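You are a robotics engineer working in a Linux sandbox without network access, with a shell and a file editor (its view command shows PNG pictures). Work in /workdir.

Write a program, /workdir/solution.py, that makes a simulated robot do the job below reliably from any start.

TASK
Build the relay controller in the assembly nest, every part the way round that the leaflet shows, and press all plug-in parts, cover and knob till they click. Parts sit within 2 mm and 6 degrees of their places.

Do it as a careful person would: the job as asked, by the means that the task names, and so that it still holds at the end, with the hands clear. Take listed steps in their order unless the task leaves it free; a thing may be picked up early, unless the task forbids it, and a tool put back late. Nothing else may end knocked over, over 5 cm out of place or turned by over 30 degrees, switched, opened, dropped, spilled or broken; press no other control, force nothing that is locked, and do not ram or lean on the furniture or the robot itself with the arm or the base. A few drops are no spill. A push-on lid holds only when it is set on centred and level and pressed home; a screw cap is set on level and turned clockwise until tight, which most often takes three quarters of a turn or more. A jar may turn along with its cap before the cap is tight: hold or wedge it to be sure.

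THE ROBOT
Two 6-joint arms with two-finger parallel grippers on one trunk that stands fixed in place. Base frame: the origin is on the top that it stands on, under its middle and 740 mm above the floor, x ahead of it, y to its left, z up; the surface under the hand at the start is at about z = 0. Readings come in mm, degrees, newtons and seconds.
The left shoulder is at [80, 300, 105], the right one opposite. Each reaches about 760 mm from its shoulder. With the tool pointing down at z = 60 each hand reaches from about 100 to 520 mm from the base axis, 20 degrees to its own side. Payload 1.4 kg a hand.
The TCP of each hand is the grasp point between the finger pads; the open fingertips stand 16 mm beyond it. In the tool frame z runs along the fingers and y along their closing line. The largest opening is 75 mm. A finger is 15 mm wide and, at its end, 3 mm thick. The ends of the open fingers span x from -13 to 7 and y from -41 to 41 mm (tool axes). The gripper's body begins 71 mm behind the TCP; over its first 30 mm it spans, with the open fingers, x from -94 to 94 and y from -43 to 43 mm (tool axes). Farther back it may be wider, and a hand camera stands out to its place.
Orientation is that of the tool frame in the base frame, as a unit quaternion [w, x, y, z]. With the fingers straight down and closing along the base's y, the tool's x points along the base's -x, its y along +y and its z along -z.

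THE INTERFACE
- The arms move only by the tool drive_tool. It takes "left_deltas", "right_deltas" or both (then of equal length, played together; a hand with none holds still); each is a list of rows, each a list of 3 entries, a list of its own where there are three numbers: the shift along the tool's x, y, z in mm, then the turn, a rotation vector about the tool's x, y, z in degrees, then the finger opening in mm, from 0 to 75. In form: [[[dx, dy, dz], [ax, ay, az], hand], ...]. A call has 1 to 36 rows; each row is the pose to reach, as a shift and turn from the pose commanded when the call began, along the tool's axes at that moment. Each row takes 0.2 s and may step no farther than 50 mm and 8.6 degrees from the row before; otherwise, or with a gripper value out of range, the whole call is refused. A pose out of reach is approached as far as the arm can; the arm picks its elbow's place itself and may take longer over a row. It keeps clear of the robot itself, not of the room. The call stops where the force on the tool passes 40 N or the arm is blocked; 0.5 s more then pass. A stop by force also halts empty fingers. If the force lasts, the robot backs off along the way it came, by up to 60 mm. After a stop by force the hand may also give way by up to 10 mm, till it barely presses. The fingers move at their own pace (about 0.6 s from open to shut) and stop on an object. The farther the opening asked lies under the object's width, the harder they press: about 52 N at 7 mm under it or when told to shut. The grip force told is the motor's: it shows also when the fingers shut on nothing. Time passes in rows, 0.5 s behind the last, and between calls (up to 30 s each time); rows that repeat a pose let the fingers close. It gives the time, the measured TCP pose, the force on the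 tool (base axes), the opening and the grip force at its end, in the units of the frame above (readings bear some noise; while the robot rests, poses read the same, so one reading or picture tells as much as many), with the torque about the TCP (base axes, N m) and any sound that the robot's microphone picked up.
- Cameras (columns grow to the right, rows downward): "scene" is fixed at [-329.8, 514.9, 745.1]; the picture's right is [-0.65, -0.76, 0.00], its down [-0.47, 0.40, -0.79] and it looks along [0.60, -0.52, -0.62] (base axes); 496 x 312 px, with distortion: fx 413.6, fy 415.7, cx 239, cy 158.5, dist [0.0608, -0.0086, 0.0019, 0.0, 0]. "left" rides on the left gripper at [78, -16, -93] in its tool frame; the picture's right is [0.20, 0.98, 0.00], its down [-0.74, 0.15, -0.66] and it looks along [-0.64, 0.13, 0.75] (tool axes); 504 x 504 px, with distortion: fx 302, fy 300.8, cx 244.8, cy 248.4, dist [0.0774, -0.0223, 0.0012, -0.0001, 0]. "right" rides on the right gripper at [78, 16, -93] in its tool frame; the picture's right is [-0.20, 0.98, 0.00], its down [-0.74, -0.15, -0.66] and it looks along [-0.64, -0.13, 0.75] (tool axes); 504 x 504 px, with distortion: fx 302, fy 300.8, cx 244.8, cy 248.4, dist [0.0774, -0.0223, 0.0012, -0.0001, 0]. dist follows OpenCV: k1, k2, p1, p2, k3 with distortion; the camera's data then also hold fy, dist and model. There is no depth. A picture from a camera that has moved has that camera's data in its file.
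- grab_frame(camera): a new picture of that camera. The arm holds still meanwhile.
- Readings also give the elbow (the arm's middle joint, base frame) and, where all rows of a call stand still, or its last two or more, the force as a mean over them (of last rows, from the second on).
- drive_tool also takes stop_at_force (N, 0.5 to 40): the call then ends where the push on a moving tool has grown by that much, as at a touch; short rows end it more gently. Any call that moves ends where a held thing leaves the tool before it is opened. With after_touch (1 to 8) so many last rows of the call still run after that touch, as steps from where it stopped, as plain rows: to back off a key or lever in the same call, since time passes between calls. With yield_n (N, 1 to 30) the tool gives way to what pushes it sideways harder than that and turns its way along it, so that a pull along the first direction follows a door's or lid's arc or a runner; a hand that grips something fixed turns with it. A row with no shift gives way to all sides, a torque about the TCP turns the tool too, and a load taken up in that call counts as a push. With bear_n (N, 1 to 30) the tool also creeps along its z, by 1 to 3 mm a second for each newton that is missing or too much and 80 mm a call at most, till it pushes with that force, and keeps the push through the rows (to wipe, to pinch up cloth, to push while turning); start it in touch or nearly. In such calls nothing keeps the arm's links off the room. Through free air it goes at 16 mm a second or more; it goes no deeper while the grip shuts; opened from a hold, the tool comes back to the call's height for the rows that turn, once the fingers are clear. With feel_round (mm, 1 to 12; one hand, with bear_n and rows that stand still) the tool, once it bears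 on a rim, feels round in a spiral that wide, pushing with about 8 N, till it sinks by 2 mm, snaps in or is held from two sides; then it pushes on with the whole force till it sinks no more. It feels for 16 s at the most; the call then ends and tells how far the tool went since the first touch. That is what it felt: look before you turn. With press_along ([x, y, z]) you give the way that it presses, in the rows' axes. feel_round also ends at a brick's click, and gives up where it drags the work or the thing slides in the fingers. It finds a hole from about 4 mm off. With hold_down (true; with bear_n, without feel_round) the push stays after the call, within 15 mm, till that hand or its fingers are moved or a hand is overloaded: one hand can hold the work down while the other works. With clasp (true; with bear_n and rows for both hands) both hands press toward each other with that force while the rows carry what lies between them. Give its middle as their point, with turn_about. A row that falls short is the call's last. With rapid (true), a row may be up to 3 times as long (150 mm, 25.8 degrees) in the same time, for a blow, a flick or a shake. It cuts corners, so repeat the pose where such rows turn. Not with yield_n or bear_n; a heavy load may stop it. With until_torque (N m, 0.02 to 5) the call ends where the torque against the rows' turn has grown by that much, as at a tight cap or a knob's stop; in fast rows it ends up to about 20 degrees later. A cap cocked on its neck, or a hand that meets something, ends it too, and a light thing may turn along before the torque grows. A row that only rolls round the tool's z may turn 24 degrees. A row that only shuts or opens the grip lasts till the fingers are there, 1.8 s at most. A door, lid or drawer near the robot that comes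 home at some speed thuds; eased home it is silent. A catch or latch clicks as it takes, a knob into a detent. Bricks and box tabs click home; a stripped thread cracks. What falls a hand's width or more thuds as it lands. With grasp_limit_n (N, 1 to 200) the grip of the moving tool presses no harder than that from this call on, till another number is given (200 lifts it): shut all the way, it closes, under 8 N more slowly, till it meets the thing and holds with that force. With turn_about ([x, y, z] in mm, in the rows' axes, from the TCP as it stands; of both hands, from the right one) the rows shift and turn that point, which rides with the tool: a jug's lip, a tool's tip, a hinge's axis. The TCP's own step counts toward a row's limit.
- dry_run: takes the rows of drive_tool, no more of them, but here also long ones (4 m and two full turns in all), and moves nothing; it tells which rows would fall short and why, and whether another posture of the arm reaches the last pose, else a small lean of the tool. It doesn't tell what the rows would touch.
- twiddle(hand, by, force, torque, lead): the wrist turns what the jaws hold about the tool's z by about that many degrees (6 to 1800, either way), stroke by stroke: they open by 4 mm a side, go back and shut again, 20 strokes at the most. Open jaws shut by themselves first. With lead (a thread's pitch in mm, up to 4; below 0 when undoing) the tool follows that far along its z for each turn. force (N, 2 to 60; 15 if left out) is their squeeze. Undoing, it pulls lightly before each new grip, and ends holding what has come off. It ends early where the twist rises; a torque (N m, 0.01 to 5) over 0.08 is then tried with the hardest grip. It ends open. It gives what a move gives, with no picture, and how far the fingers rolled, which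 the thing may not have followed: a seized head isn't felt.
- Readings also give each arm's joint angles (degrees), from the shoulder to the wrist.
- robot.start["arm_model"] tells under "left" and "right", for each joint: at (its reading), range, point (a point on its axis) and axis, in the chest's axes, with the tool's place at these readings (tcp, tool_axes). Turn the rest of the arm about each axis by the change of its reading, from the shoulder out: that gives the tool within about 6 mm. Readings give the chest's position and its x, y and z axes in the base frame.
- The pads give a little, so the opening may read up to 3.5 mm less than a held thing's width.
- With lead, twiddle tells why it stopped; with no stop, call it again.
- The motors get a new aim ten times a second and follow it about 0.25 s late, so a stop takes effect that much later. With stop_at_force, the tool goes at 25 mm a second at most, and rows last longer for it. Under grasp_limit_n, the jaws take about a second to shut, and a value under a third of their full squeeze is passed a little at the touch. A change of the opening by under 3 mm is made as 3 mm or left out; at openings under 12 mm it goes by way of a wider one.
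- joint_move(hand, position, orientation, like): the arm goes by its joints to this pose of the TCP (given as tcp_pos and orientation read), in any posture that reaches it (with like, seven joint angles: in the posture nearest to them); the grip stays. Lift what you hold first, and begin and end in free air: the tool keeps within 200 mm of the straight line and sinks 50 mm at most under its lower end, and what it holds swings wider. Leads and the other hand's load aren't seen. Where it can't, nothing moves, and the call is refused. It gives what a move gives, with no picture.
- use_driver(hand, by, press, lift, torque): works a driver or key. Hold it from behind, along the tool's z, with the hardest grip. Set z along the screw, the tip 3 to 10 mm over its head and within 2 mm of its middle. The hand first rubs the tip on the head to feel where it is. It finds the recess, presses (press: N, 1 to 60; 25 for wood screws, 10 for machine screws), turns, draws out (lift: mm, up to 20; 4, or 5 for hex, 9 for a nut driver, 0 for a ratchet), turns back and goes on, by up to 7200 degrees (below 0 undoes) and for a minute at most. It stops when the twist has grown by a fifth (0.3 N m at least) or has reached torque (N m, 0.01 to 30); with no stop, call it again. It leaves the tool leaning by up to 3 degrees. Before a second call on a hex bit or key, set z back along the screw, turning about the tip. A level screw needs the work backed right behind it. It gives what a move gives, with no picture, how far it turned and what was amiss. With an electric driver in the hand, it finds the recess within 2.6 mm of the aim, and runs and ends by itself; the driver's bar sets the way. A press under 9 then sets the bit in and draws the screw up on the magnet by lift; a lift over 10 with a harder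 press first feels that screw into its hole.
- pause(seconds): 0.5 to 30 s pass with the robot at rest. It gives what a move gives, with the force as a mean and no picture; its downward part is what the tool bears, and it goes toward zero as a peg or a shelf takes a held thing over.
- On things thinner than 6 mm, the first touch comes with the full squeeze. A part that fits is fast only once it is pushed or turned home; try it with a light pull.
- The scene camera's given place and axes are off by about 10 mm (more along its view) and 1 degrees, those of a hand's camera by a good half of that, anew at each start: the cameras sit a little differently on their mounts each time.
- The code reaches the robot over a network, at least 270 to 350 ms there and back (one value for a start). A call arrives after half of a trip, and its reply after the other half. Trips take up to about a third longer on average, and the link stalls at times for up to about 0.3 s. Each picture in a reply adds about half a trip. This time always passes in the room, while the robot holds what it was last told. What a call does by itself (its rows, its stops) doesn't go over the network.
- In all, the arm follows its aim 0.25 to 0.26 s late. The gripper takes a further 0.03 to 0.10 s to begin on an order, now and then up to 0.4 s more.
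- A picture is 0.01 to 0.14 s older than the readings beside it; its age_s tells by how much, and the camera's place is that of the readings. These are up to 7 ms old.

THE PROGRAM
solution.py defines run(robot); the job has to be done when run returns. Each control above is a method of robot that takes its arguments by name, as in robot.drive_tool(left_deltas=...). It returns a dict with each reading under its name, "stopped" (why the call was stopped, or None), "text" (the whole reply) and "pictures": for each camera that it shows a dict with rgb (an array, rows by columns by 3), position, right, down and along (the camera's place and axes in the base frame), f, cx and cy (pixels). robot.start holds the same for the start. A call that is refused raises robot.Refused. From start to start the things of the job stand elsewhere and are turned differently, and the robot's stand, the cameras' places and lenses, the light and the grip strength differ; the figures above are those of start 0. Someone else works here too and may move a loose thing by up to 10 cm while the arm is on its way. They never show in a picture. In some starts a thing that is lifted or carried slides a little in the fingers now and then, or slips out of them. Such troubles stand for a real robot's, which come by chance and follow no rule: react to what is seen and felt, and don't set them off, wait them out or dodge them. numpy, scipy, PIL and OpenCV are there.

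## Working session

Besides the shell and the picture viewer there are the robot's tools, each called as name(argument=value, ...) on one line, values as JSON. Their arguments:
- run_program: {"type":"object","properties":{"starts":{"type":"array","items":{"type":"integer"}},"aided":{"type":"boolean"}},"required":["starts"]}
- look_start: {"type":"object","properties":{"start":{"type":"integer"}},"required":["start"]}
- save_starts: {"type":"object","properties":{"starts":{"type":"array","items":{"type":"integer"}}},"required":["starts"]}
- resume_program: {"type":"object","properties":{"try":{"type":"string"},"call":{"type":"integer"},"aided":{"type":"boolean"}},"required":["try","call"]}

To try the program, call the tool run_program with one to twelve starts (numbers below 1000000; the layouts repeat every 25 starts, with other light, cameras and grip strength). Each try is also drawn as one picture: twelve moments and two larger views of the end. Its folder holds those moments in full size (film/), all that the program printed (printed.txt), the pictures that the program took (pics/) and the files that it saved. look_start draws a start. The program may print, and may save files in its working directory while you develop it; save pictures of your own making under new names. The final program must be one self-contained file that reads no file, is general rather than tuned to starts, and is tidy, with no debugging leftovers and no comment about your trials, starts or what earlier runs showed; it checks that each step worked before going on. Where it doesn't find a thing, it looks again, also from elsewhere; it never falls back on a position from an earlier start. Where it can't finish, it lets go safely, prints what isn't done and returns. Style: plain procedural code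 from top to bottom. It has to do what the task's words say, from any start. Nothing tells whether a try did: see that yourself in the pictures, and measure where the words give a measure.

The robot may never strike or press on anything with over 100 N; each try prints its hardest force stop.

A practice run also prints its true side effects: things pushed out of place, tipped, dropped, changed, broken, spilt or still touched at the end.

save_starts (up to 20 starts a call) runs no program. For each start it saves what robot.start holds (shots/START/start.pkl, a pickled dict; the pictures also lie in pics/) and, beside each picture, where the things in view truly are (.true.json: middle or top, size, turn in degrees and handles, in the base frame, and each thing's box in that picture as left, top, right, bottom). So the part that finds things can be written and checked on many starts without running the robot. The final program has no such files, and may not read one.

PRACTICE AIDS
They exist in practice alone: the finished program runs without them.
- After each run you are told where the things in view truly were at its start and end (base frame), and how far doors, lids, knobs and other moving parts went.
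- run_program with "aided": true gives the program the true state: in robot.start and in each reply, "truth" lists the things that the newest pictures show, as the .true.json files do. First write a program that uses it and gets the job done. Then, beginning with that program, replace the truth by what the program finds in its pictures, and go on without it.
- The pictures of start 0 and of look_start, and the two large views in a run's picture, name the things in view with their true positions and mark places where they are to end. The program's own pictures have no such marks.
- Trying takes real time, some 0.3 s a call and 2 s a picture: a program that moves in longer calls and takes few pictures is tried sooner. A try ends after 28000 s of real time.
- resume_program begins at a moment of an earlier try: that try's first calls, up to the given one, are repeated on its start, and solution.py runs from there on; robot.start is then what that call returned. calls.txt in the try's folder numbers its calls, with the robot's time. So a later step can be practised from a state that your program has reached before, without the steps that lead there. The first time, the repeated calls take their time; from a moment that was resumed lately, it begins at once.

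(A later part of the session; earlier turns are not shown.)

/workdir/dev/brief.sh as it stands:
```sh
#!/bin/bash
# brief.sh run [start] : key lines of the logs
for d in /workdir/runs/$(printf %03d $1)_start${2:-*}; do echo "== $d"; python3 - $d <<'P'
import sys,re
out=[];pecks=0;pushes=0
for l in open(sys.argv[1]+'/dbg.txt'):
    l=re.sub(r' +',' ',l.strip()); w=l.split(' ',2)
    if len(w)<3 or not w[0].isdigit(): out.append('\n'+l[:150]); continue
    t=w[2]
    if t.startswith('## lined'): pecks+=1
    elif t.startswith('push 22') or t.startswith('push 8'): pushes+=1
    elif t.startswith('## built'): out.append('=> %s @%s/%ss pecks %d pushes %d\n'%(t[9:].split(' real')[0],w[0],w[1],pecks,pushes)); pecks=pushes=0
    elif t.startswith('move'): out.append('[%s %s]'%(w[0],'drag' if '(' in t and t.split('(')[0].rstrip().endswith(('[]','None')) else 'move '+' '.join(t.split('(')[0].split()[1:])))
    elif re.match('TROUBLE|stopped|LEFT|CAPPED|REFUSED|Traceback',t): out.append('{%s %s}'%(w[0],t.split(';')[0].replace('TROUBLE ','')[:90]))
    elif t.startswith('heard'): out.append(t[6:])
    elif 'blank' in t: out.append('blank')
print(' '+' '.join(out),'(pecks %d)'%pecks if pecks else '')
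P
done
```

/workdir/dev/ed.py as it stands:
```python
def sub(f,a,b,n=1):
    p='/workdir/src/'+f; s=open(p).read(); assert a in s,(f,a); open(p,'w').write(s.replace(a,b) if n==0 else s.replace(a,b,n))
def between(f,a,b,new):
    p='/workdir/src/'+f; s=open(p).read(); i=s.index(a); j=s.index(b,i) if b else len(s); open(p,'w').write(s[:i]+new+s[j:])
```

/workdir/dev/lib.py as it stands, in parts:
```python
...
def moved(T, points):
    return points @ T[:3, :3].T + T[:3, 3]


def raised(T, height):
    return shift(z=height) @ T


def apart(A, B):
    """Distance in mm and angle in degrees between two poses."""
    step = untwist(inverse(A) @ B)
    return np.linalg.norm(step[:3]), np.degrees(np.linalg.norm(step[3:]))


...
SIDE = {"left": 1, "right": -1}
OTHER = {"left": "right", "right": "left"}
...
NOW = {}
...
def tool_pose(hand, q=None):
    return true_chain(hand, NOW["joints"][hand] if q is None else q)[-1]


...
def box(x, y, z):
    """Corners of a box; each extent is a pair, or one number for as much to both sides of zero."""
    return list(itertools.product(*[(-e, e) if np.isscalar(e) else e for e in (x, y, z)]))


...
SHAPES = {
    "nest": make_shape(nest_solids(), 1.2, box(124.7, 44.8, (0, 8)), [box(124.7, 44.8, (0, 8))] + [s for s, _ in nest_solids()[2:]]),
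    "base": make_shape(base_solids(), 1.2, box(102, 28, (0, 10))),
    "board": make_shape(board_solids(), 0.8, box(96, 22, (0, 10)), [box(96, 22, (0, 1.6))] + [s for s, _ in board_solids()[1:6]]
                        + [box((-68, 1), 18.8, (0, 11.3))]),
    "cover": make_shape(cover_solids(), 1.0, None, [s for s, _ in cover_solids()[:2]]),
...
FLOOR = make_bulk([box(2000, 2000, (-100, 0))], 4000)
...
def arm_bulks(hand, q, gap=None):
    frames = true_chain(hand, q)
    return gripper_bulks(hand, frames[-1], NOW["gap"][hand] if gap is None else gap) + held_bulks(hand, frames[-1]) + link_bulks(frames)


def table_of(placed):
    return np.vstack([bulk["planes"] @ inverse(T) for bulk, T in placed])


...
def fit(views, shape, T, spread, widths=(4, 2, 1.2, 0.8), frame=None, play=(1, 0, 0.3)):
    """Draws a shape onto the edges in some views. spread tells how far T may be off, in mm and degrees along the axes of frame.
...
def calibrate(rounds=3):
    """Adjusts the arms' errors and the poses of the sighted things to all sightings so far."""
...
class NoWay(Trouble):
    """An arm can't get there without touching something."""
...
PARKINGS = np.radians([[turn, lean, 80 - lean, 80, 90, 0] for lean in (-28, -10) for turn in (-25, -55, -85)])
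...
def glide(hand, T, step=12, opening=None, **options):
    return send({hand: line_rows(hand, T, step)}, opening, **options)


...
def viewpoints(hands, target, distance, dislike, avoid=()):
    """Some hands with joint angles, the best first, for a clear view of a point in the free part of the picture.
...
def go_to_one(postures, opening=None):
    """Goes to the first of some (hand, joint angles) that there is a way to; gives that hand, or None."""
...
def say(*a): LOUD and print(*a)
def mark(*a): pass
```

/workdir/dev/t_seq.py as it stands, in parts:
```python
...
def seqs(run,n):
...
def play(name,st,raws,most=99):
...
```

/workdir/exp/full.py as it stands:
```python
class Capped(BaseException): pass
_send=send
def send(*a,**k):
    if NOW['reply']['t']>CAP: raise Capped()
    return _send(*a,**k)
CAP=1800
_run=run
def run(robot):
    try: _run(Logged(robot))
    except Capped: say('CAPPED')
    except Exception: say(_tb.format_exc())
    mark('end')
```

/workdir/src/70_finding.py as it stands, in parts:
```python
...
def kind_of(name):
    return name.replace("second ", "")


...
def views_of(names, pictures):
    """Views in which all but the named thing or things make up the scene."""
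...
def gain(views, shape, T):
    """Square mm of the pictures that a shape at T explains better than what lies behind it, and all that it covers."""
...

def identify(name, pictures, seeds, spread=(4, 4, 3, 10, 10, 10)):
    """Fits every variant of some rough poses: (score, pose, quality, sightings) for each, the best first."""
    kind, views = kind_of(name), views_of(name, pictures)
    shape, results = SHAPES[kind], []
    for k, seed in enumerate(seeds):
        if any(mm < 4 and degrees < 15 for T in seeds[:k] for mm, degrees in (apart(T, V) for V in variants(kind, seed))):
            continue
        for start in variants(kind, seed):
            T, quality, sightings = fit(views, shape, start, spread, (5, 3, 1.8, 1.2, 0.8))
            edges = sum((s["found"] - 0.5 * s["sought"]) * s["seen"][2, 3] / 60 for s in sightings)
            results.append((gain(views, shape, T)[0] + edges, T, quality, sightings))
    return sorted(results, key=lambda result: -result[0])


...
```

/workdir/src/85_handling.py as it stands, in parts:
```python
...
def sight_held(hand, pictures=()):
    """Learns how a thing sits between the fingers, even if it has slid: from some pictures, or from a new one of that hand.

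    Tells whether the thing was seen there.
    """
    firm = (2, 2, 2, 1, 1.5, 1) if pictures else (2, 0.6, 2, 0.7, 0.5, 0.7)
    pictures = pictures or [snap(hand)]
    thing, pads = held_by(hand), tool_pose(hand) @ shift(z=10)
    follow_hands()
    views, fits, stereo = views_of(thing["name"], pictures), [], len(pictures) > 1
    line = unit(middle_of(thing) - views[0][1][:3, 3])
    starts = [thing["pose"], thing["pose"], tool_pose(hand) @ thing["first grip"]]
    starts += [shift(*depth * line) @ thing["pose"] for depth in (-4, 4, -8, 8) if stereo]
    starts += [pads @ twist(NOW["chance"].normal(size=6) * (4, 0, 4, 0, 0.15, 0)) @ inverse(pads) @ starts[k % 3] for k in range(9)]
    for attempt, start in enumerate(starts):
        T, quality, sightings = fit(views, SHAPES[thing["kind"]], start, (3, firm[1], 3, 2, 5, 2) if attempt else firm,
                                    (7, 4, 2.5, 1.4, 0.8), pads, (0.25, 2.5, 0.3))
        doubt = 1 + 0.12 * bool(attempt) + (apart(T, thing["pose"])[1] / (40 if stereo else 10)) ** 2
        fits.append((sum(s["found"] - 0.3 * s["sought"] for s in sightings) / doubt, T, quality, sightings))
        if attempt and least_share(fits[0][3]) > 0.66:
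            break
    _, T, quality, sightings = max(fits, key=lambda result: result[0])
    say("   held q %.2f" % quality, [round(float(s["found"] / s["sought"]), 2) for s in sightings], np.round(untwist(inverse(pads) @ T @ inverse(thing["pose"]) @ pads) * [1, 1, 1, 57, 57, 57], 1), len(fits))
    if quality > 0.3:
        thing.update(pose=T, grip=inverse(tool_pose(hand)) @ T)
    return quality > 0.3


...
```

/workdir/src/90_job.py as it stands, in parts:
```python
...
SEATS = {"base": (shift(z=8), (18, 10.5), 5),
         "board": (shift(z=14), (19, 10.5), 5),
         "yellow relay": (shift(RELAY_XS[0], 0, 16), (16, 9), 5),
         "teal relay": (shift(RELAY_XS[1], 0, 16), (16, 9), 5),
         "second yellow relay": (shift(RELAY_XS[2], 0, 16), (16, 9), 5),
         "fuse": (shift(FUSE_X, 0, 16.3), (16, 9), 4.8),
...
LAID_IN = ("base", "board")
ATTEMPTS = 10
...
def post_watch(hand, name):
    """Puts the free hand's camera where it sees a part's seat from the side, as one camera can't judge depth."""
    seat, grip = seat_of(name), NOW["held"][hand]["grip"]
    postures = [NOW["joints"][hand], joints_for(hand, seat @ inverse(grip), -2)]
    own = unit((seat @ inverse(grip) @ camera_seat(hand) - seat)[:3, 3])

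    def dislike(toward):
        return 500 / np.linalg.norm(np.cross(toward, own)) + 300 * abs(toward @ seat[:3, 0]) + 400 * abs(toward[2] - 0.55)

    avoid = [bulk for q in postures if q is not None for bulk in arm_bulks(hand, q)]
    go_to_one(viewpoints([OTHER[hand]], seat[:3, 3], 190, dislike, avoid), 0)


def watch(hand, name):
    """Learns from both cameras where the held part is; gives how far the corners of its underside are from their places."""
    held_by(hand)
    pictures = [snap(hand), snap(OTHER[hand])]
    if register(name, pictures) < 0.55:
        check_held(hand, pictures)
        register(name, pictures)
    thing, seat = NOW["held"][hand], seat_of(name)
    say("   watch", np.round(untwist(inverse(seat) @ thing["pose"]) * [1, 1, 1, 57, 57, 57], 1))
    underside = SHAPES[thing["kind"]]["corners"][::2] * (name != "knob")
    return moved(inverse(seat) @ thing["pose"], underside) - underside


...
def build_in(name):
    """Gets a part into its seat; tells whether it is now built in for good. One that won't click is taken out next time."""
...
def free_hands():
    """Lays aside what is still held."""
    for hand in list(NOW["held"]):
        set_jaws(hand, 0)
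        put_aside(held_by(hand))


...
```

View /workdir/v/a.png

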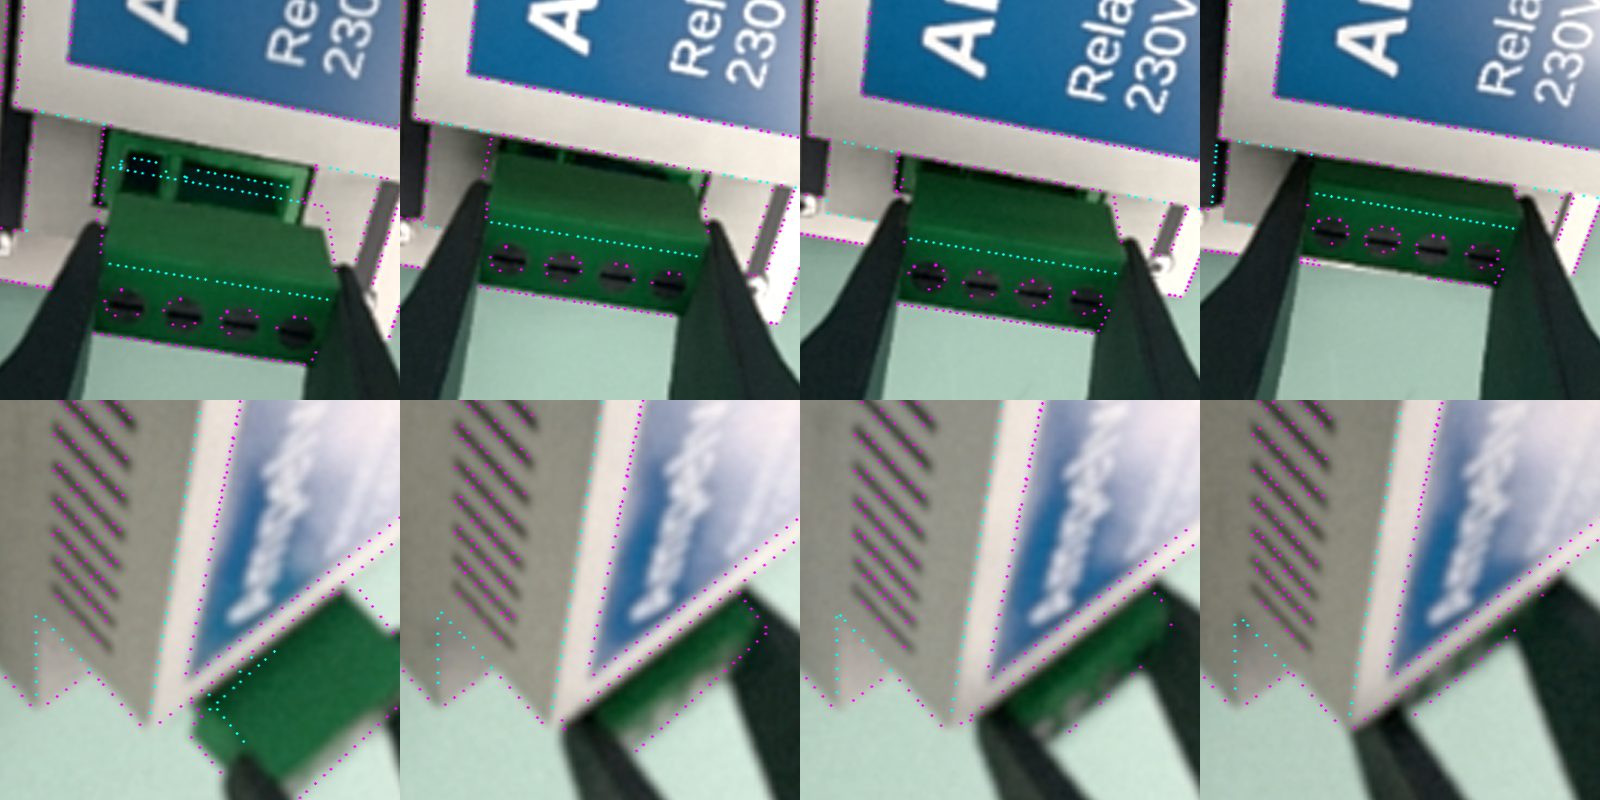

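```bash
cd /workdir/dev; cat > t_sum.py <<'E'
from t_seq import *
import io,contextlib,re,gc
for spec in sys.argv[1:]:
    run,n=map(int,spec.split(':'))
    for name,c,st,raws in seqs(run,n):
        if os.environ.get('K','') not in name or name in LAID_IN and not os.environ.get('K'): continue
        b=io.StringIO()
        with contextlib.redirect_stdout(b): play(name,st,raws)
        L=b.getvalue().splitlines(); star=[l for l in L if l.startswith('  *')]
        f=lambda l: re.sub(' +',' ',re.findall(r'\[.*?\]',l)[0]) if '[' in l else l
        print(n,c,name[:12],'first',f(L[0]),'lastpeck',f(star[-1]) if star else '', 'S%d/%d'%(sum(' S ' in l for l in L),len(L)-1),flush=True)
    gc.collect()
E
(python t_sum.py 21:200 21:202 21:222 > /tmp/s1a.txt 2>&1 & python t_sum.py 21:203 21:209 21:215 > /tmp/s2a.txt 2>&1; wait)
python - <<'E'
from ed import *
sub('70_finding.py','''def identify(name''','''def merit(views, shape, T, sightings):
    """How well a fitted pose explains the colours and the edges of some views, in square mm."""
    return gain(views, shape, T)[0] + sum((s["found"] - 0.5 * s["sought"]) * s["seen"][2, 3] / 60 for s in sightings)


def identify(name''')
sub('70_finding.py','''            edges = sum((s["found"] - 0.5 * s["sought"]) * s["seen"][2, 3] / 60 for s in sightings)
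            results.append((gain(views, shape, T)[0] + edges, T, quality, sightings))
''','''            results.append((merit(views, shape, T, sightings), T, quality, sightings))
''')
sub('85_handling.py','''        doubt = 1 + 0.12 * bool(attempt) + (apart(T, thing["pose"])[1] / (40 if stereo else 10)) ** 2
        fits.append((sum(s["found"] - 0.3 * s["sought"] for s in sightings) / doubt, T, quality, sightings))
''','''        doubt = bool(attempt) + (apart(T, thing["pose"])[1] / (10 if stereo else 4)) ** 2
        fits.append((merit(views, shape, T, sightings) - shape["radius"] * doubt, T, quality, sightings))
''')
sub('85_handling.py','fit(views, SHAPES[thing["kind"]], start, (3, firm[1]','fit(views, shape, start, (3, firm[1]')
sub('85_handling.py','''    views, fits, stereo = views_of(thing["name"], pictures), [], len(pictures) > 1''','''    shape, views, fits, stereo = SHAPES[thing["kind"]], views_of(thing["name"], pictures), [], len(pictures) > 1''')
between('90_job.py','''    def dislike(toward):
        return 500 /''','def watch(','''    avoid = [bulk for q in postures if q is not None for bulk in arm_bulks(hand, q)]
    shape = SHAPES[kind_of(name)]
    screens = table_of(arm_bulks(hand, postures[0])[:4] + [(SHAPES[t["kind"]]["bulk"], t["pose"]) for t in NOW["things"].values() if t["built"]]
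                       + [(FLOOR, np.eye(4))])
    corners = moved(raised(seat, SEATS[name][1][-1]), shape["middle"] + 0.8 * np.array(box(*shape["half"])))

    def dislike(toward):
        lines = corners[:, None] + np.arange(3, 60, 4)[:, None] * toward
        hidden = ((screens[..., :3] @ lines.reshape(-1, 3).T + screens[..., 3:]).max(1).min(0) < 0).reshape(8, -1).any(1).mean()
        return 500 / np.linalg.norm(np.cross(toward, own)) + 300 * abs(toward @ seat[:3, 0]) + 400 * abs(toward[2] - 0.55) + 900 * hidden

    go_to_one(viewpoints([OTHER[hand]], seat[:3, 3], 190, dislike, avoid), 0)


''')
E
cd ..; ./build.sh; cd dev; cat /tmp/s1a.txt /tmp/s2a.txt
```

```text
200 224 yellow relay first [ 1.3 -0.6 17.8 0.4 0.3 0.2] lastpeck [ 0.7 -0.3 5.3 -0.6 -0.4 -0.5] S0/10
200 325 teal relay first [ 4.5 -2.2 18.6 -0.1 0.6 -0.5] lastpeck [-0.2 -0.3 5.4 -1.2 -0.2 0.2] S0/8
200 396 second yello first [ 4.1 -1.3 19.6 0.1 0.4 -0.6] lastpeck [-0.2 -0.1 5. -0.3 -0.2 0.2] S0/6
200 457 fuse first [ 1.6 -4. 17.6 0.3 -0.7 -0.3] lastpeck [-0.8 -0.3 5.1 -0.2 1. -0.3] S0/3
200 487 display first [ 0.8 -0.4 19. 0.7 0.2 0. ] lastpeck [-0.2 0.2 2.2 -0.5 -0.3 0.1] S0/3
200 519 cover first [-1.6 0.4 50.3 0.2 1.2 -0.1] lastpeck [ 0.1 0.5 1.8 0.3 -0. 0. ] S0/4
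200 560 knob first [ 3.4 -2.5 20. 0.1 0.9 -0.1] lastpeck [-0.4 0.1 0.9 -0.7 0.4 0.1] S0/3
200 603 orange plug first [ 0.4 -1.1 22.8 0.2 -0.4 0. ] lastpeck [-0.7 0.8 1. -0.2 0.1 -1.5] S0/8
200 699 green plug first [-4. 0.9 20.7 -0.1 0.1 -0.4] lastpeck [-1.2 -0.1 0.5 0.5 1.6 0.4] S1/8
202 177 yellow relay first [ 2.6 0.5 19.2 0.4 0.2 0.1] lastpeck [-0.5 0.2 5.6 2.5 0.6 -0.3] S0/3
202 227 teal relay first [ 3.3 -0.2 12.2 0.7 -0.7 0.4] lastpeck [-0.7 -1.7 9.1 0.4 3.1 -0.3] S1/3
202 273 second yello first [ 0.6 1.1 17.9 1.3 -0.8 -0.1] lastpeck [ 0.2 0.3 5. 1.3 -0. 0.1] S0/8
202 360 fuse first [ 3.5 -0.6 16.7 -0.1 2. -0.3] lastpeck [ 0.2 -0.2 5.2 0.1 0.1 0.2] S0/3
202 392 display first [ 2.8 -0.6 17.5 0. 0.4 0.2] lastpeck [ 0.7 0.2 2.1 0. -0.4 0.4] S0/3
202 444 cover first [ 1.4 -5.1 51.5 -1.3 -0.3 -0. ] lastpeck [ 1.9 2.7 9.9 -2. -2.3 1.3] S0/30
202 613 cover first [ 0.6 -2. 55.8 -0.6 -0.1 -0.2] lastpeck [-0.3 1.6 5. 0.1 -2.4 -0.3] S0/7
202 680 knob first [ 2.1 -1.2 19. 0.1 -1. -0. ] lastpeck [ 0. -0.6 0.7 0.4 -1. 0.2] S0/3
202 732 orange plug first [-1.8 3.7 24.1 1.3 0.3 0.1] lastpeck [-0.6 0. 1.3 0.2 1.4 -0.2] S0/3
202 775 green plug first [-5.5 -0.4 21.5 -4.2 16.2 -2.1] lastpeck [-6.6 -1.6 6.9 -2.2 11.2 -2.3] S1/20
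222 120 yellow relay first [-1.6 -1.3 17.1 0.6 -0.3 0.5] lastpeck [ 0.3 -0.2 5.6 0.5 -0.8 0.2] S0/6
222 178 teal relay first [-1.6 -1.6 17.8 0.2 0.3 0.5] lastpeck [ 0.7 -0.3 5.5 0.2 -0.4 0. ] S0/6
222 235 second yello first [ 1.1 2.6 17.5 0.2 0.3 -0.4] lastpeck [ 0.3 -0.1 5. 1.5 0.4 -0.2] S0/3
222 277 fuse first [-1.4 0.2 18.2 0. -0.7 0.7] lastpeck [-0. -0.2 6. -0.4 -0.1 -0.5] S0/12
222 345 display first [-0.8 -0.6 19.1 0.7 -0.1 0.4] lastpeck [ 0.3 -0.1 2. -0.3 0.5 -0. ] S0/3
222 390 cover first [-1.4 0.3 58. -0.1 0.3 0.1] lastpeck [ 1.3 -0.3 2.2 -0.2 -0.2 0. ] S0/4
222 424 knob first [-2. 0.9 21. 0.4 0.2 -0.1] lastpeck [ 0.7 -0.4 0.9 0.6 -0.1 0. ] S0/3
222 465 orange plug first [-0.2 -3.2 20.1 0.5 -0.5 -0.1] lastpeck [ 0.1 0.5 1.7 0.7 -0.1 -1.1] S0/3
222 507 green plug first [ 1.3 -0.7 20.8 -0.3 -0. 0.3] lastpeck [-0.4 -0.3 1.7 -0. 0.4 -0.1] S0/5
203 275 yellow relay first [ 4.6 1.9 18.7 0.2 -0.9 -0.2] lastpeck [-0.3 0.4 5.9 2.5 0. -0.2] S0/3
203 366 teal relay first [ 3.8 0.8 19.9 0.1 -0.4 0.5] lastpeck [0.5 0.6 5.5 0.9 0.9 0.3] S0/32
203 565 second yello first [ 2.5 1.3 17.2 0.3 0.7 -1.2] lastpeck [ 0.5 0. 5.8 0.6 -0.4 -0.3] S4/25
203 706 fuse first [ 0.3 -2.2 19.6 0.2 1.4 -0. ] lastpeck [1.1 0. 3.1 2.3 0.2 0.7] S0/6
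203 755 display first [ 0.4 -0.9 19.5 0.7 0.6 -0.6] lastpeck [-0.3 0.1 2.5 0. -0.2 0. ] S0/3
209 142 yellow relay first [ 1.9 -1.5 19.9 -0.3 0.2 -0.2] lastpeck [ 0.2 -0.2 4.8 -0.8 0.2 0. ] S0/7
209 280 teal relay first [ 0.7 0.1 15.5 -0. 1.1 -0.6] lastpeck [-0.2 0.3 5.4 1.4 2. -0.3] S0/12
209 379 second yello first [-0.4 -0.5 15. -0.4 0.9 0.5] lastpeck [ 0.2 0.4 5.1 1.7 -1.1 1. ] S0/6
209 458 fuse first [-1.5 1.6 19. 0.5 1.5 0.1] lastpeck [-0.7 0.3 5.5 1.7 -0.2 0.4] S0/3
215 140 yellow relay first [-1.7 0.3 16.5 -0.5 0.3 0.4] lastpeck [ 0.8 -0.5 5.2 0.6 -1.3 -0.4] S0/3
215 183 teal relay first [-0.9 0.7 19.6 -0.2 -0.4 0.1] lastpeck [ 1. -0.5 5.1 -0.3 -0.6 -0.8] S0/4
215 249 second yello first [-3.7 0.3 22.1 -1. -0. -0.1] lastpeck [ 0. -0.4 4.8 -1.1 0. -0.6] S0/3
215 350 fuse first [-3.5 0.2 21.4 0.2 1. 0.4] lastpeck [-0.7 0.4 5.1 -0.4 -0.4 0.9] S1/12
215 432 display first [ 2.5 1. 17.2 0.6 -0.5 -0. ] lastpeck [-0.1 0.4 1.7 -1.2 -0. 0.2] S0/6
215 472 cover first [-0.7 0.9 55.8 -0.2 -0.1 0.4] lastpeck [ 1.8 -3. 18.4 6.8 -3.1 -1.4] S0/29
```

```bash
cd /workdir/dev; (python t_sum.py 21:200 21:202 21:222 > /tmp/s1b.txt 2>&1 & python t_sum.py 21:203 21:209 21:215 > /tmp/s2b.txt 2>&1; wait); diff <(cat /tmp/s1a.txt /tmp/s2a.txt) <(cat /tmp/s1b.txt /tmp/s2b.txt) | grep '^>' 
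```

```text
> 202 227 teal relay first [ 3.3 -0.2 12.4 0.5 -0.6 0.6] lastpeck [-0.8 -1.7 9.1 0.3 3.1 -0.1] S1/3
> 202 775 green plug first [ 1.2 1.4 19.7 -0.7 2.4 0.3] lastpeck [-2.3 0.8 5.3 3.1 2.5 2.3] S11/20
> 203 565 second yello first [ 2.5 1.3 17.2 0.3 0.7 -1.2] lastpeck [ 0.5 -0. 5.8 0.6 -0.4 -0.1] S4/25
```

```bash
cd /workdir/dev; python - <<'E'
from ed import *
between('90_job.py','def assemble(name):','def run(robot)','''def park():
    """Takes both hands clear of the work."""
    for hand in SIDE:
        if not go_to_one([(hand, q) for q in PARKINGS]):
            glide(hand, raised(tool_pose(hand), 30))
            raise NoWay(f"there is no clear way for the {hand} arm")


def assemble(name):
    """Builds one part in, again and again if need be, and less and less in the same way; tells whether it worked."""
    for attempt in range(ATTEMPTS):
        try:
            NOW["doubt"] = min(12 * attempt, 40)
            calibrate()
            free_hands()
            if attempt % 3 == 2:
                park()
            if build_in(name):
                mark("built " + name)
                return True
        except (Trouble, NOW["robot"].Refused) as trouble:
            say("TROUBLE", trouble)
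            mark("trouble " + name)
    return False


def withdraw():
    """Lets go of what is still held, and parks the arms."""
    for _ in range(4):
        try:
            free_hands()
            return park()
        except (Trouble, NOW["robot"].Refused) as trouble:
            print(f"Withdrawing: {trouble}")


''')
E
cd ..; ./build.sh exp/full.py; cd dev; (python t_plan.py 0 2 5 12 > /tmp/p1.txt 2>&1 &  python t_plan.py 9 15 17 22 > /tmp/p2.txt 2>&1; wait); cat /tmp/p1.txt /tmp/p2.txt; grep -h -E 'slipped|left the tool' ../runs/0*/dbg.txt | grep -v stopped: | cut -c1-110
```

```text
0 22s display(401,-479):move 1s; green plug(175,-241):movez 1s | view far 285 angle 49 elev 59 x 0.8 routes 1 [33, 23, 5, 18, 20, 47, 16, 27, 37, 45, 20]
2 20s clear second yellow relay:movez; fuse(95,-119):movez 1s; display(344,-206):move 1s; cover(775,286):drag50,move 1s | view far 285 angle 37 elev 39 x 0.9 routes 1 [32, 8, 0, 11, 41, 51, 4, 18, 22, 17, 20]
5 19s clear fuse:movez; orange plug(423,42):move 1s; green plug(397,278):move 1s | view far 285 angle 62 elev 63 x 0.9 routes 1 [32, 8, 0, 11, 11, 46, 12, 27, 16, 5, 5]
12 21s second yellow relay?; cover(540,592):move 1s; knob(435,125):move 1s; orange plug(430,257):movez 1s; green plug(115,185):movez 1s | view far 285 angle 58 elev 45 x 0.9 routes 1 [12, 8, 0, 11, 20, 40, 4, 15, 6, 5, 5]
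9 24s base(230,137):move 2s; teal relay(762,-305):drag56,drag42,drag29,movez 2s; second yellow relay(475,-469):movez 1s; fuse(445,-343):move 1s; display(781,-450):drag68,drag68,drag56,drag42,move 2s; knob(744,-120):drag68,drag50,drag42,drag29 1s; orange plug(534,-196):move 1s | view far 361 angle 24 elev 37 x 0.9 routes 1 [46, 8, 0, 15, 15, 46, 4, 31, 38, 20, 16]
15 32s base(264,378):move 1s; display(278,-406):move 1s; green plug(145,-239):drag14,move 2s | view far 285 angle 62 elev 39 x 0.8 routes 1 [32, 8, 0, 15, 15, 46, 10, 27, 13, 20, 34]
17 21s board(637,308):move 0s; teal relay(475,127):movez 1s; cover(805,235):drag68,drag50,drag42,drag29,move 1s | view far 360 angle 34 elev 45 x 0.9 routes 1 [32, 8, 0, 11, 11, 51, 10, 20, 6, 5, 16]
22 28s cover(495,267):move 2s; knob(216,-142):move 2s | view far 285 angle 79 elev 49 x 0.8 routes 1 [32, 23, 5, 20, 20, 47, 4, 34, 28, 56, 34]
 449   745 TROUBLE the left arm was stopped on its way: stopped in row 26 (left hand): the held thing left the
 450   746 TROUBLE the cover slipped out of the fingers
  38    74 TROUBLE the left arm was stopped on its way: stopped in row 6 (left hand): the held thing left the 
  39    76 TROUBLE the base slipped out of the fingers
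  91   196 TROUBLE the left arm was stopped on its way: stopped in row 18 (left hand): the held thing left the
  92   197 TROUBLE the second yellow relay slipped out of the fingers
```

run_program(starts=[303,309,317,315,305,312])

```text
start 303: the program ran to its end; ended at 1806 s after 1016 calls; force stops 0; side effects: none; picture: runs/022_start303/film.png
truly, at the start (base frame, mm): dark grey housing base middle [332.0, 391.0, 7.0], turned 33.0 degrees; blue main board middle [620.0, 334.0, 13.0], turned -134.0 degrees; yellow plug-in relay middle [432.0, 141.0, 13.0], turned -45.0 degrees; teal plug-in relay middle [112.0, 195.0, 7.0], turned -114.0 degrees; yellow plug-in relay middle [422.0, 32.0, 7.0], turned -22.0 degrees; red fuse carrier middle [384.0, 193.0, 13.0], turned 10.0 degrees; green terminal plug middle [481.0, 171.0, 7.0], turned 68.0 degrees; small display board middle [238.0, -136.0, 18.0], turned 35.0 degrees; pale grey housing cover middle [772.0, 282.0, 20.0], turned -105.0 degrees; black knob middle [231.0, -240.0, 8.0], turned -138.0 degrees; finished goods bin middle [258.0, -428.0, 30.0], turned -135.0 degrees; foam kit tray middle [184.0, -28.0, 7.0], turned -135.0 degrees; controller leaflet middle [556.0, -34.0, 133.0], turned -134.0 degrees
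truly, at the end (base frame, mm): dark grey housing base middle [381.0, 163.0, 15.0], turned -135.0 degrees; blue main board middle [378.0, 160.0, 27.0], turned -135.0 degrees; green terminal plug middle [294.0, -98.0, 7.0], turned 61.0 degrees; orange terminal plug middle [179.0, 222.0, 7.0], turned 126.0 degrees; pale grey housing cover middle [378.0, 160.0, 37.0], turned -135.0 degrees; black knob middle [335.0, 134.0, 64.0], turned 65.0 degrees; finished goods bin middle [258.0, -428.0, 30.0], turned -135.0 degrees; foam kit tray middle [184.0, -28.0, 7.0], turned -135.0 degrees; controller leaflet middle [561.0, -35.0, 133.0], turned -132.0 degrees

start 309: the program ran to its end; ended at 920 s after 502 calls; force stops 0; side effects: none; picture: runs/022_start309/film.png
truly, at the start (base frame, mm): dark grey housing base middle [233.0, 141.0, 7.0], turned -125.0 degrees; blue main board middle [242.0, -224.0, 13.0], turned -171.0 degrees; yellow plug-in relay middle [421.0, -190.0, 15.0], turned -59.0 degrees; teal plug-in relay middle [761.0, -308.0, 7.0], turned 55.0 degrees; yellow plug-in relay middle [473.0, -471.0, 7.0], turned 21.0 degrees; red fuse carrier middle [448.0, -345.0, 5.0], turned -44.0 degrees; green terminal plug middle [359.0, -320.0, 7.0], turned -81.0 degrees; orange terminal plug middle [534.0, -196.0, 7.0], turned 34.0 degrees; small display board middle [781.0, -450.0, 18.0], turned -87.0 degrees; pale grey housing cover middle [335.0, -16.0, 20.0], turned -180.0 degrees; black knob middle [744.0, -120.0, 8.0], turned -59.0 degrees; foam kit tray middle [594.0, -382.0, 7.0], turned -45.0 degrees; controller leaflet middle [574.0, 59.0, 133.0], turned -42.0 degrees
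truly, at the end (base frame, mm): dark grey housing base middle [403.0, -184.0, 15.0], turned -45.0 degrees; blue main board middle [406.0, -187.0, 27.0], turned -45.0 degrees; yellow plug-in relay middle [364.0, -146.0, 31.0], turned -45.0 degrees; teal plug-in relay middle [377.0, -158.0, 31.0], turned -45.0 degrees; yellow plug-in relay middle [390.0, -171.0, 31.0], turned -46.0 degrees; red fuse carrier middle [401.0, -183.0, 30.0], turned -46.0 degrees; green terminal plug middle [359.0, -320.0, 7.0], turned -81.0 degrees; orange terminal plug middle [534.0, -196.0, 7.0], turned 34.0 degrees; small display board middle [781.0, -450.0, 18.0], turned -87.0 degrees; pale grey housing cover middle [335.0, -16.0, 20.0], turned -180.0 degrees; black knob middle [744.0, -120.0, 8.0], turned -59.0 degrees; foam kit tray middle [594.0, -382.0, 7.0], turned -45.0 degrees
Not built in: display, cover, knob, orange plug, green plug

start 317: the program ran to its end; ended at 1179 s after 640 calls; force stops 0; side effects: rc cover is still touched; picture: runs/022_start317/film.png
truly, at the start (base frame, mm): dark grey housing base middle [366.0, 347.0, 7.0], turned 167.0 degrees; blue main board middle [637.0, 308.0, 13.0], turned -146.0 degrees; yellow plug-in relay middle [338.0, 125.0, 15.0], turned 3.0 degrees; teal plug-in relay middle [477.0, 125.0, 7.0], turned 130.0 degrees; yellow plug-in relay middle [185.0, 122.0, 7.0], turned 72.0 degrees; red fuse carrier middle [295.0, -84.0, 5.0], turned -42.0 degrees; green terminal plug middle [430.0, 64.0, 7.0], turned -120.0 degrees; orange terminal plug middle [342.0, -51.0, 7.0], turned -128.0 degrees; small display board middle [398.0, -15.0, 18.0], turned -53.0 degrees; pale grey housing cover middle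 [805.0, 235.0, 20.0], turned 69.0 degrees; black knob middle [252.0, 115.0, 8.0], turned 140.0 degrees; finished goods bin middle [258.0, -428.0, 30.0], turned -135.0 degrees; foam kit tray middle [184.0, -28.0, 7.0], turned -135.0 degrees; controller leaflet middle [558.0, -88.0, 133.0], turned -133.0 degrees
truly, at the end (base frame, mm): dark grey housing base middle [382.0, 162.0, 15.0], turned -135.0 degrees; blue main board middle [379.0, 159.0, 27.0], turned -135.0 degrees; teal plug-in relay middle [408.0, 189.0, 31.0], turned -135.0 degrees; yellow plug-in relay middle [395.0, 176.0, 31.0], turned -135.0 degrees; red fuse carrier middle [384.0, 164.0, 30.0], turned 45.0 degrees; green terminal plug middle [430.0, 64.0, 7.0], turned -120.0 degrees; orange terminal plug middle [342.0, -51.0, 7.0], turned -128.0 degrees; small display board middle [345.0, 125.0, 47.0], turned -135.0 degrees; pale grey housing cover middle [328.0, 412.0, 42.0], turned 97.0 degrees; black knob middle [263.0, -173.0, 8.0], turned 28.0 degrees; finished goods bin middle [258.0, -428.0, 30.0], turned -135.0 degrees; foam kit tray middle [184.0, -28.0, 7.0], turned -135.0 degrees
Withdrawing: the cover can't be moved
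Withdrawing: the cover can't be moved
Withdrawing: the cover can't be moved
Withdrawing: the cover can't be moved
Not built in: cover, knob, orange plug, green plug

start 315: the program ran to its end; ended at 1107 s after 602 calls; force stops 0; side effects: none; picture: runs/022_start315/film.png
truly, at the start (base frame, mm): dark grey housing base middle [268.0, 382.0, 7.0], turned -134.0 degrees; blue main board middle [128.0, 129.0, 13.0], turned 57.0 degrees; yellow plug-in relay middle [544.0, -253.0, 7.0], turned -7.0 degrees; teal plug-in relay middle [425.0, 23.0, 7.0], turned 14.0 degrees; yellow plug-in relay middle [446.0, -192.0, 7.0], turned -16.0 degrees; red fuse carrier middle [416.0, -60.0, 5.0], turned -43.0 degrees; green terminal plug middle [145.0, -239.0, 7.0], turned -100.0 degrees; orange terminal plug middle [159.0, -22.0, 7.0], turned 28.0 degrees; small display board middle [278.0, -406.0, 18.0], turned -27.0 degrees; pale grey housing cover middle [456.0, 355.0, 20.0], turned -105.0 degrees; black knob middle [414.0, -289.0, 8.0], turned 127.0 degrees; foam kit tray middle [300.0, -240.0, 7.0], turned -90.0 degrees; finished goods bin middle [635.0, -470.0, 30.0], turned -90.0 degrees; controller leaflet middle [591.0, 18.0, 133.0], turned -92.0 degrees
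truly, at the end (base frame, mm): dark grey housing base middle [305.0, 34.0, 15.0], turned -90.0 degrees; blue main board middle [305.0, 29.0, 27.0], turned -90.0 degrees; green terminal plug middle [304.0, 117.0, 38.0], turned -89.0 degrees; orange terminal plug middle [305.0, -59.0, 38.0], turned -90.0 degrees; pale grey housing cover middle [305.0, 30.0, 37.0], turned -90.0 degrees; black knob middle [293.0, -19.0, 64.0], turned 145.0 degrees; foam kit tray middle [300.0, -240.0, 7.0], turned -90.0 degrees
The relay controller is built.

start 305: the program ran to its end; ended at 1069 s after 565 calls; force stops 0; side effects: none; picture: runs/022_start305/film.png
truly, at the start (base frame, mm): dark grey housing base middle [176.0, 234.0, 7.0], turned -97.0 degrees; blue main board middle [312.0, 523.0, 13.0], turned 93.0 degrees; yellow plug-in relay middle [416.0, -163.0, 7.0], turned -137.0 degrees; teal plug-in relay middle [248.0, 115.0, 11.0], turned 180.0 degrees; yellow plug-in relay middle [539.0, -121.0, 7.0], turned -6.0 degrees; red fuse carrier middle [306.0, 277.0, 13.0], turned 27.0 degrees; green terminal plug middle [397.0, 278.0, 7.0], turned 92.0 degrees; orange terminal plug middle [423.0, 42.0, 7.0], turned -3.0 degrees; small display board middle [171.0, 54.0, 18.0], turned 82.0 degrees; pale grey housing cover middle [518.0, 521.0, 20.0], turned -25.0 degrees; black knob middle [118.0, 51.0, 8.0], turned 75.0 degrees; controller leaflet middle [614.0, 168.0, 133.0], turned -92.0 degrees; finished goods bin middle [635.0, -270.0, 30.0], turned -90.0 degrees; foam kit tray middle [300.0, -40.0, 7.0], turned -90.0 degrees
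truly, at the end (base frame, mm): dark grey housing base middle [305.0, 234.0, 15.0], turned -90.0 degrees; blue main board middle [305.0, 229.0, 27.0], turned -90.0 degrees; green terminal plug middle [305.0, 317.0, 38.0], turned -90.0 degrees; orange terminal plug middle [306.0, 141.0, 38.0], turned -90.0 degrees; pale grey housing cover middle [305.0, 230.0, 37.0], turned -90.0 degrees; black knob middle [293.0, 181.0, 64.0], turned 122.0 degrees; foam kit tray middle [300.0, -40.0, 7.0], turned -90.0 degrees
The relay controller is built.

start 312: the program ran to its end; ended at 1094 s after 565 calls; force stops 0; side effects: none; picture: runs/022_start312/film.png
truly, at the start (base frame, mm): dark grey housing base middle [216.0, 305.0, 7.0], turned 96.0 degrees; blue main board middle [268.0, 552.0, 13.0], turned -66.0 degrees; yellow plug-in relay middle [142.0, -99.0, 7.0], turned 46.0 degrees; teal plug-in relay middle [334.0, 135.0, 24.0], turned 88.0 degrees; red fuse carrier middle [450.0, -94.0, 5.0], turned 28.0 degrees; green terminal plug middle [115.0, 185.0, 7.0], turned 69.0 degrees; orange terminal plug middle [430.0, 257.0, 7.0], turned -170.0 degrees; small display board middle [81.0, 111.0, 18.0], turned 4.0 degrees; pale grey housing cover middle [540.0, 592.0, 20.0], turned 165.0 degrees; black knob middle [435.0, 125.0, 8.0], turned 143.0 degrees; controller leaflet middle [585.0, 232.0, 133.0], turned -89.0 degrees; finished goods bin middle [635.0, -270.0, 30.0], turned -90.0 degrees; foam kit tray middle [300.0, -40.0, 7.0], turned -90.0 degrees
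truly, at the end (base frame, mm): dark grey housing base middle [305.0, 234.0, 15.0], turned -90.0 degrees; blue main board middle [305.0, 230.0, 27.0], turned -90.0 degrees; green terminal plug middle [305.0, 318.0, 38.0], turned -90.0 degrees; orange terminal plug middle [305.0, 142.0, 38.0], turned -89.0 degrees; pale grey housing cover middle [305.0, 230.0, 37.0], turned -90.0 degrees; black knob middle [293.0, 182.0, 64.0], turned 161.0 degrees; foam kit tray middle [300.0, -40.0, 7.0], turned -90.0 degrees; controller leaflet middle [585.0, 232.0, 133.0], turned -89.0 degrees
The relay controller is built.
```

```bash
cd /workdir; cp -r src src_r22; dev/brief.sh 22
```

```text
== /workdir/runs/022_start303
 [26 move second yellow relay] [48 move fuse] [65 move green plug] {87 the base isn't where it was} {208 the base doesn't go in} [210 move base] => base @256/467s pecks 11 pushes 4
 => board @300/543s pecks 1 pushes 1
 snap => yellow relay @389/695s pecks 3 pushes 3
 [393 move teal relay] {532 the teal relay doesn't go in} [534 move teal relay] {686 the teal relay doesn't go in} [688 move teal relay] snap => teal relay @734/1212s pecks 22 pushes 12
 snap => second yellow relay @790/1311s pecks 2 pushes 2
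 snap => fuse @844/1417s pecks 1 pushes 1
 snap => display @876/1485s pecks 1 pushes 1
 [881 drag] [891 drag] [901 drag] [911 move cover] snap => cover @961/1686s pecks 1 pushes 1
 [966 move knob] snap => knob @1011/1790s pecks 1 pushes 1
 [1016 move orange plug] {1016 CAPPED} 
== /workdir/runs/022_start305
 [26 move teal relay] [44 move fuse] {51 stopped: stopped in row 3 (left hand): the held thing left the tool} {53 the fuse slipped out of the fingers} [59 move fuse] => base @109/213s pecks 1 pushes 1
 => board @145/284s pecks 1 pushes 1
 snap => yellow relay @194/375s pecks 1 pushes 1
 snap => teal relay @238/456s pecks 1 pushes 1
 [243 move second yellow relay] snap => second yellow relay @306/580s pecks 1 pushes 1
 snap => fuse @350/663s pecks 1 pushes 1
 snap => display @383/729s pecks 1 pushes 1
 snap => cover @420/797s pecks 1 pushes 1
 snap => knob @452/854s pecks 1 pushes 1
 snap => orange plug @498/936s pecks 1 pushes 1
 [503 move green plug] snap => green plug @562/1060s pecks 1 pushes 1
 
== /workdir/runs/022_start309
 [28 move yellow relay] [59 move base] => base @106/196s pecks 1 pushes 1
 => board @145/255s pecks 1 pushes 1
 snap => yellow relay @187/331s pecks 1 pushes 1
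 [193 drag] [204 drag] [214 drag] [225 move teal relay] snap => teal relay @336/599s pecks 5 pushes 5
 [340 move second yellow relay] snap => second yellow relay @411/739s pecks 2 pushes 2
 [415 move fuse] snap => fuse @493/892s pecks 1 pushes 2
 {493 there is no place to look from} {493 there is no place to look from} {496 there is no place to look from} {496 there is no place to look from} {496 there is no place to look from} {498 there is no place to look from} {498 there is no place to look from} {498 there is no place to look from} {500 there is no place to look from} {500 there is no place to look from} 
== /workdir/runs/022_start312
 [26 move teal relay] => base @74/142s pecks 1 pushes 1
 => board @113/206s pecks 1 pushes 1
 snap => yellow relay @156/287s pecks 1 pushes 1
 snap => teal relay @202/366s pecks 2 pushes 2
 snap => second yellow relay @247/450s pecks 1 pushes 1
 [274 move fuse] snap => fuse @311/575s pecks 1 pushes 1
 snap => display @343/639s pecks 1 pushes 1
 [348 move cover] snap => cover @400/762s pecks 1 pushes 1
 snap => knob @431/817s pecks 1 pushes 1
 [436 move orange plug] snap => orange plug @499/948s pecks 1 pushes 1
 [504 move green plug] snap => green plug @562/1085s pecks 1 pushes 1
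 
== /workdir/runs/022_start315
 [26 move base] => base @73/138s pecks 1 pushes 1
 => board @108/197s pecks 1 pushes 1
 snap => yellow relay @157/291s pecks 1 pushes 1
 snap => teal relay @203/378s pecks 1 pushes 1
 [208 move second yellow relay] snap => second yellow relay @301/556s pecks 2 pushes 3
 snap => fuse @356/644s pecks 2 pushes 2
 [361 move display] snap => display @404/737s pecks 1 pushes 1
 snap => cover @440/799s pecks 1 pushes 1
 snap => knob @484/868s pecks 2 pushes 1
 snap => orange plug @528/945s pecks 1 pushes 1
 [533 drag] [544 move green plug] snap => green plug @599/1098s pecks 1 pushes 1
 
== /workdir/runs/022_start317
 [26 move yellow relay] [43 move knob] => base @95/176s pecks 1 pushes 1
 [100 move board] => board @149/282s pecks 1 pushes 1
 snap => yellow relay @198/373s pecks 1 pushes 1
 [203 move teal relay] snap => teal relay @266/513s pecks 1 pushes 1
 {415 the second yellow relay doesn't go in} [417 move second yellow relay] [428 move second yellow relay] snap => second yellow relay @485/844s pecks 11 pushes 4
 snap => fuse @534/936s pecks 1 pushes 1
 snap => display @567/1008s pecks 1 pushes 1
 [572 drag] [582 drag] [594 drag] [604 move cover] {614 the left arm can't reach that far} [616 move cover None False] {616 the cover can't be moved} [618 move cover None False] {618 the cover can't be moved} [620 move cover None False] {620 the cover can't be moved} [622 move cover None False] {622 the cover can't be moved} [624 move cover None False] {624 the cover can't be moved} [626 move cover None False] {626 the cover can't be moved} [628 move cover None False] {628 the cover can't be moved} [630 move cover None False] {630 the cover can't be moved} [632 move cover None False] {632 the cover can't be moved} [634 move cover None False] [636 move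 cover None False] [638 move cover None False] [640 move cover None False] 
```

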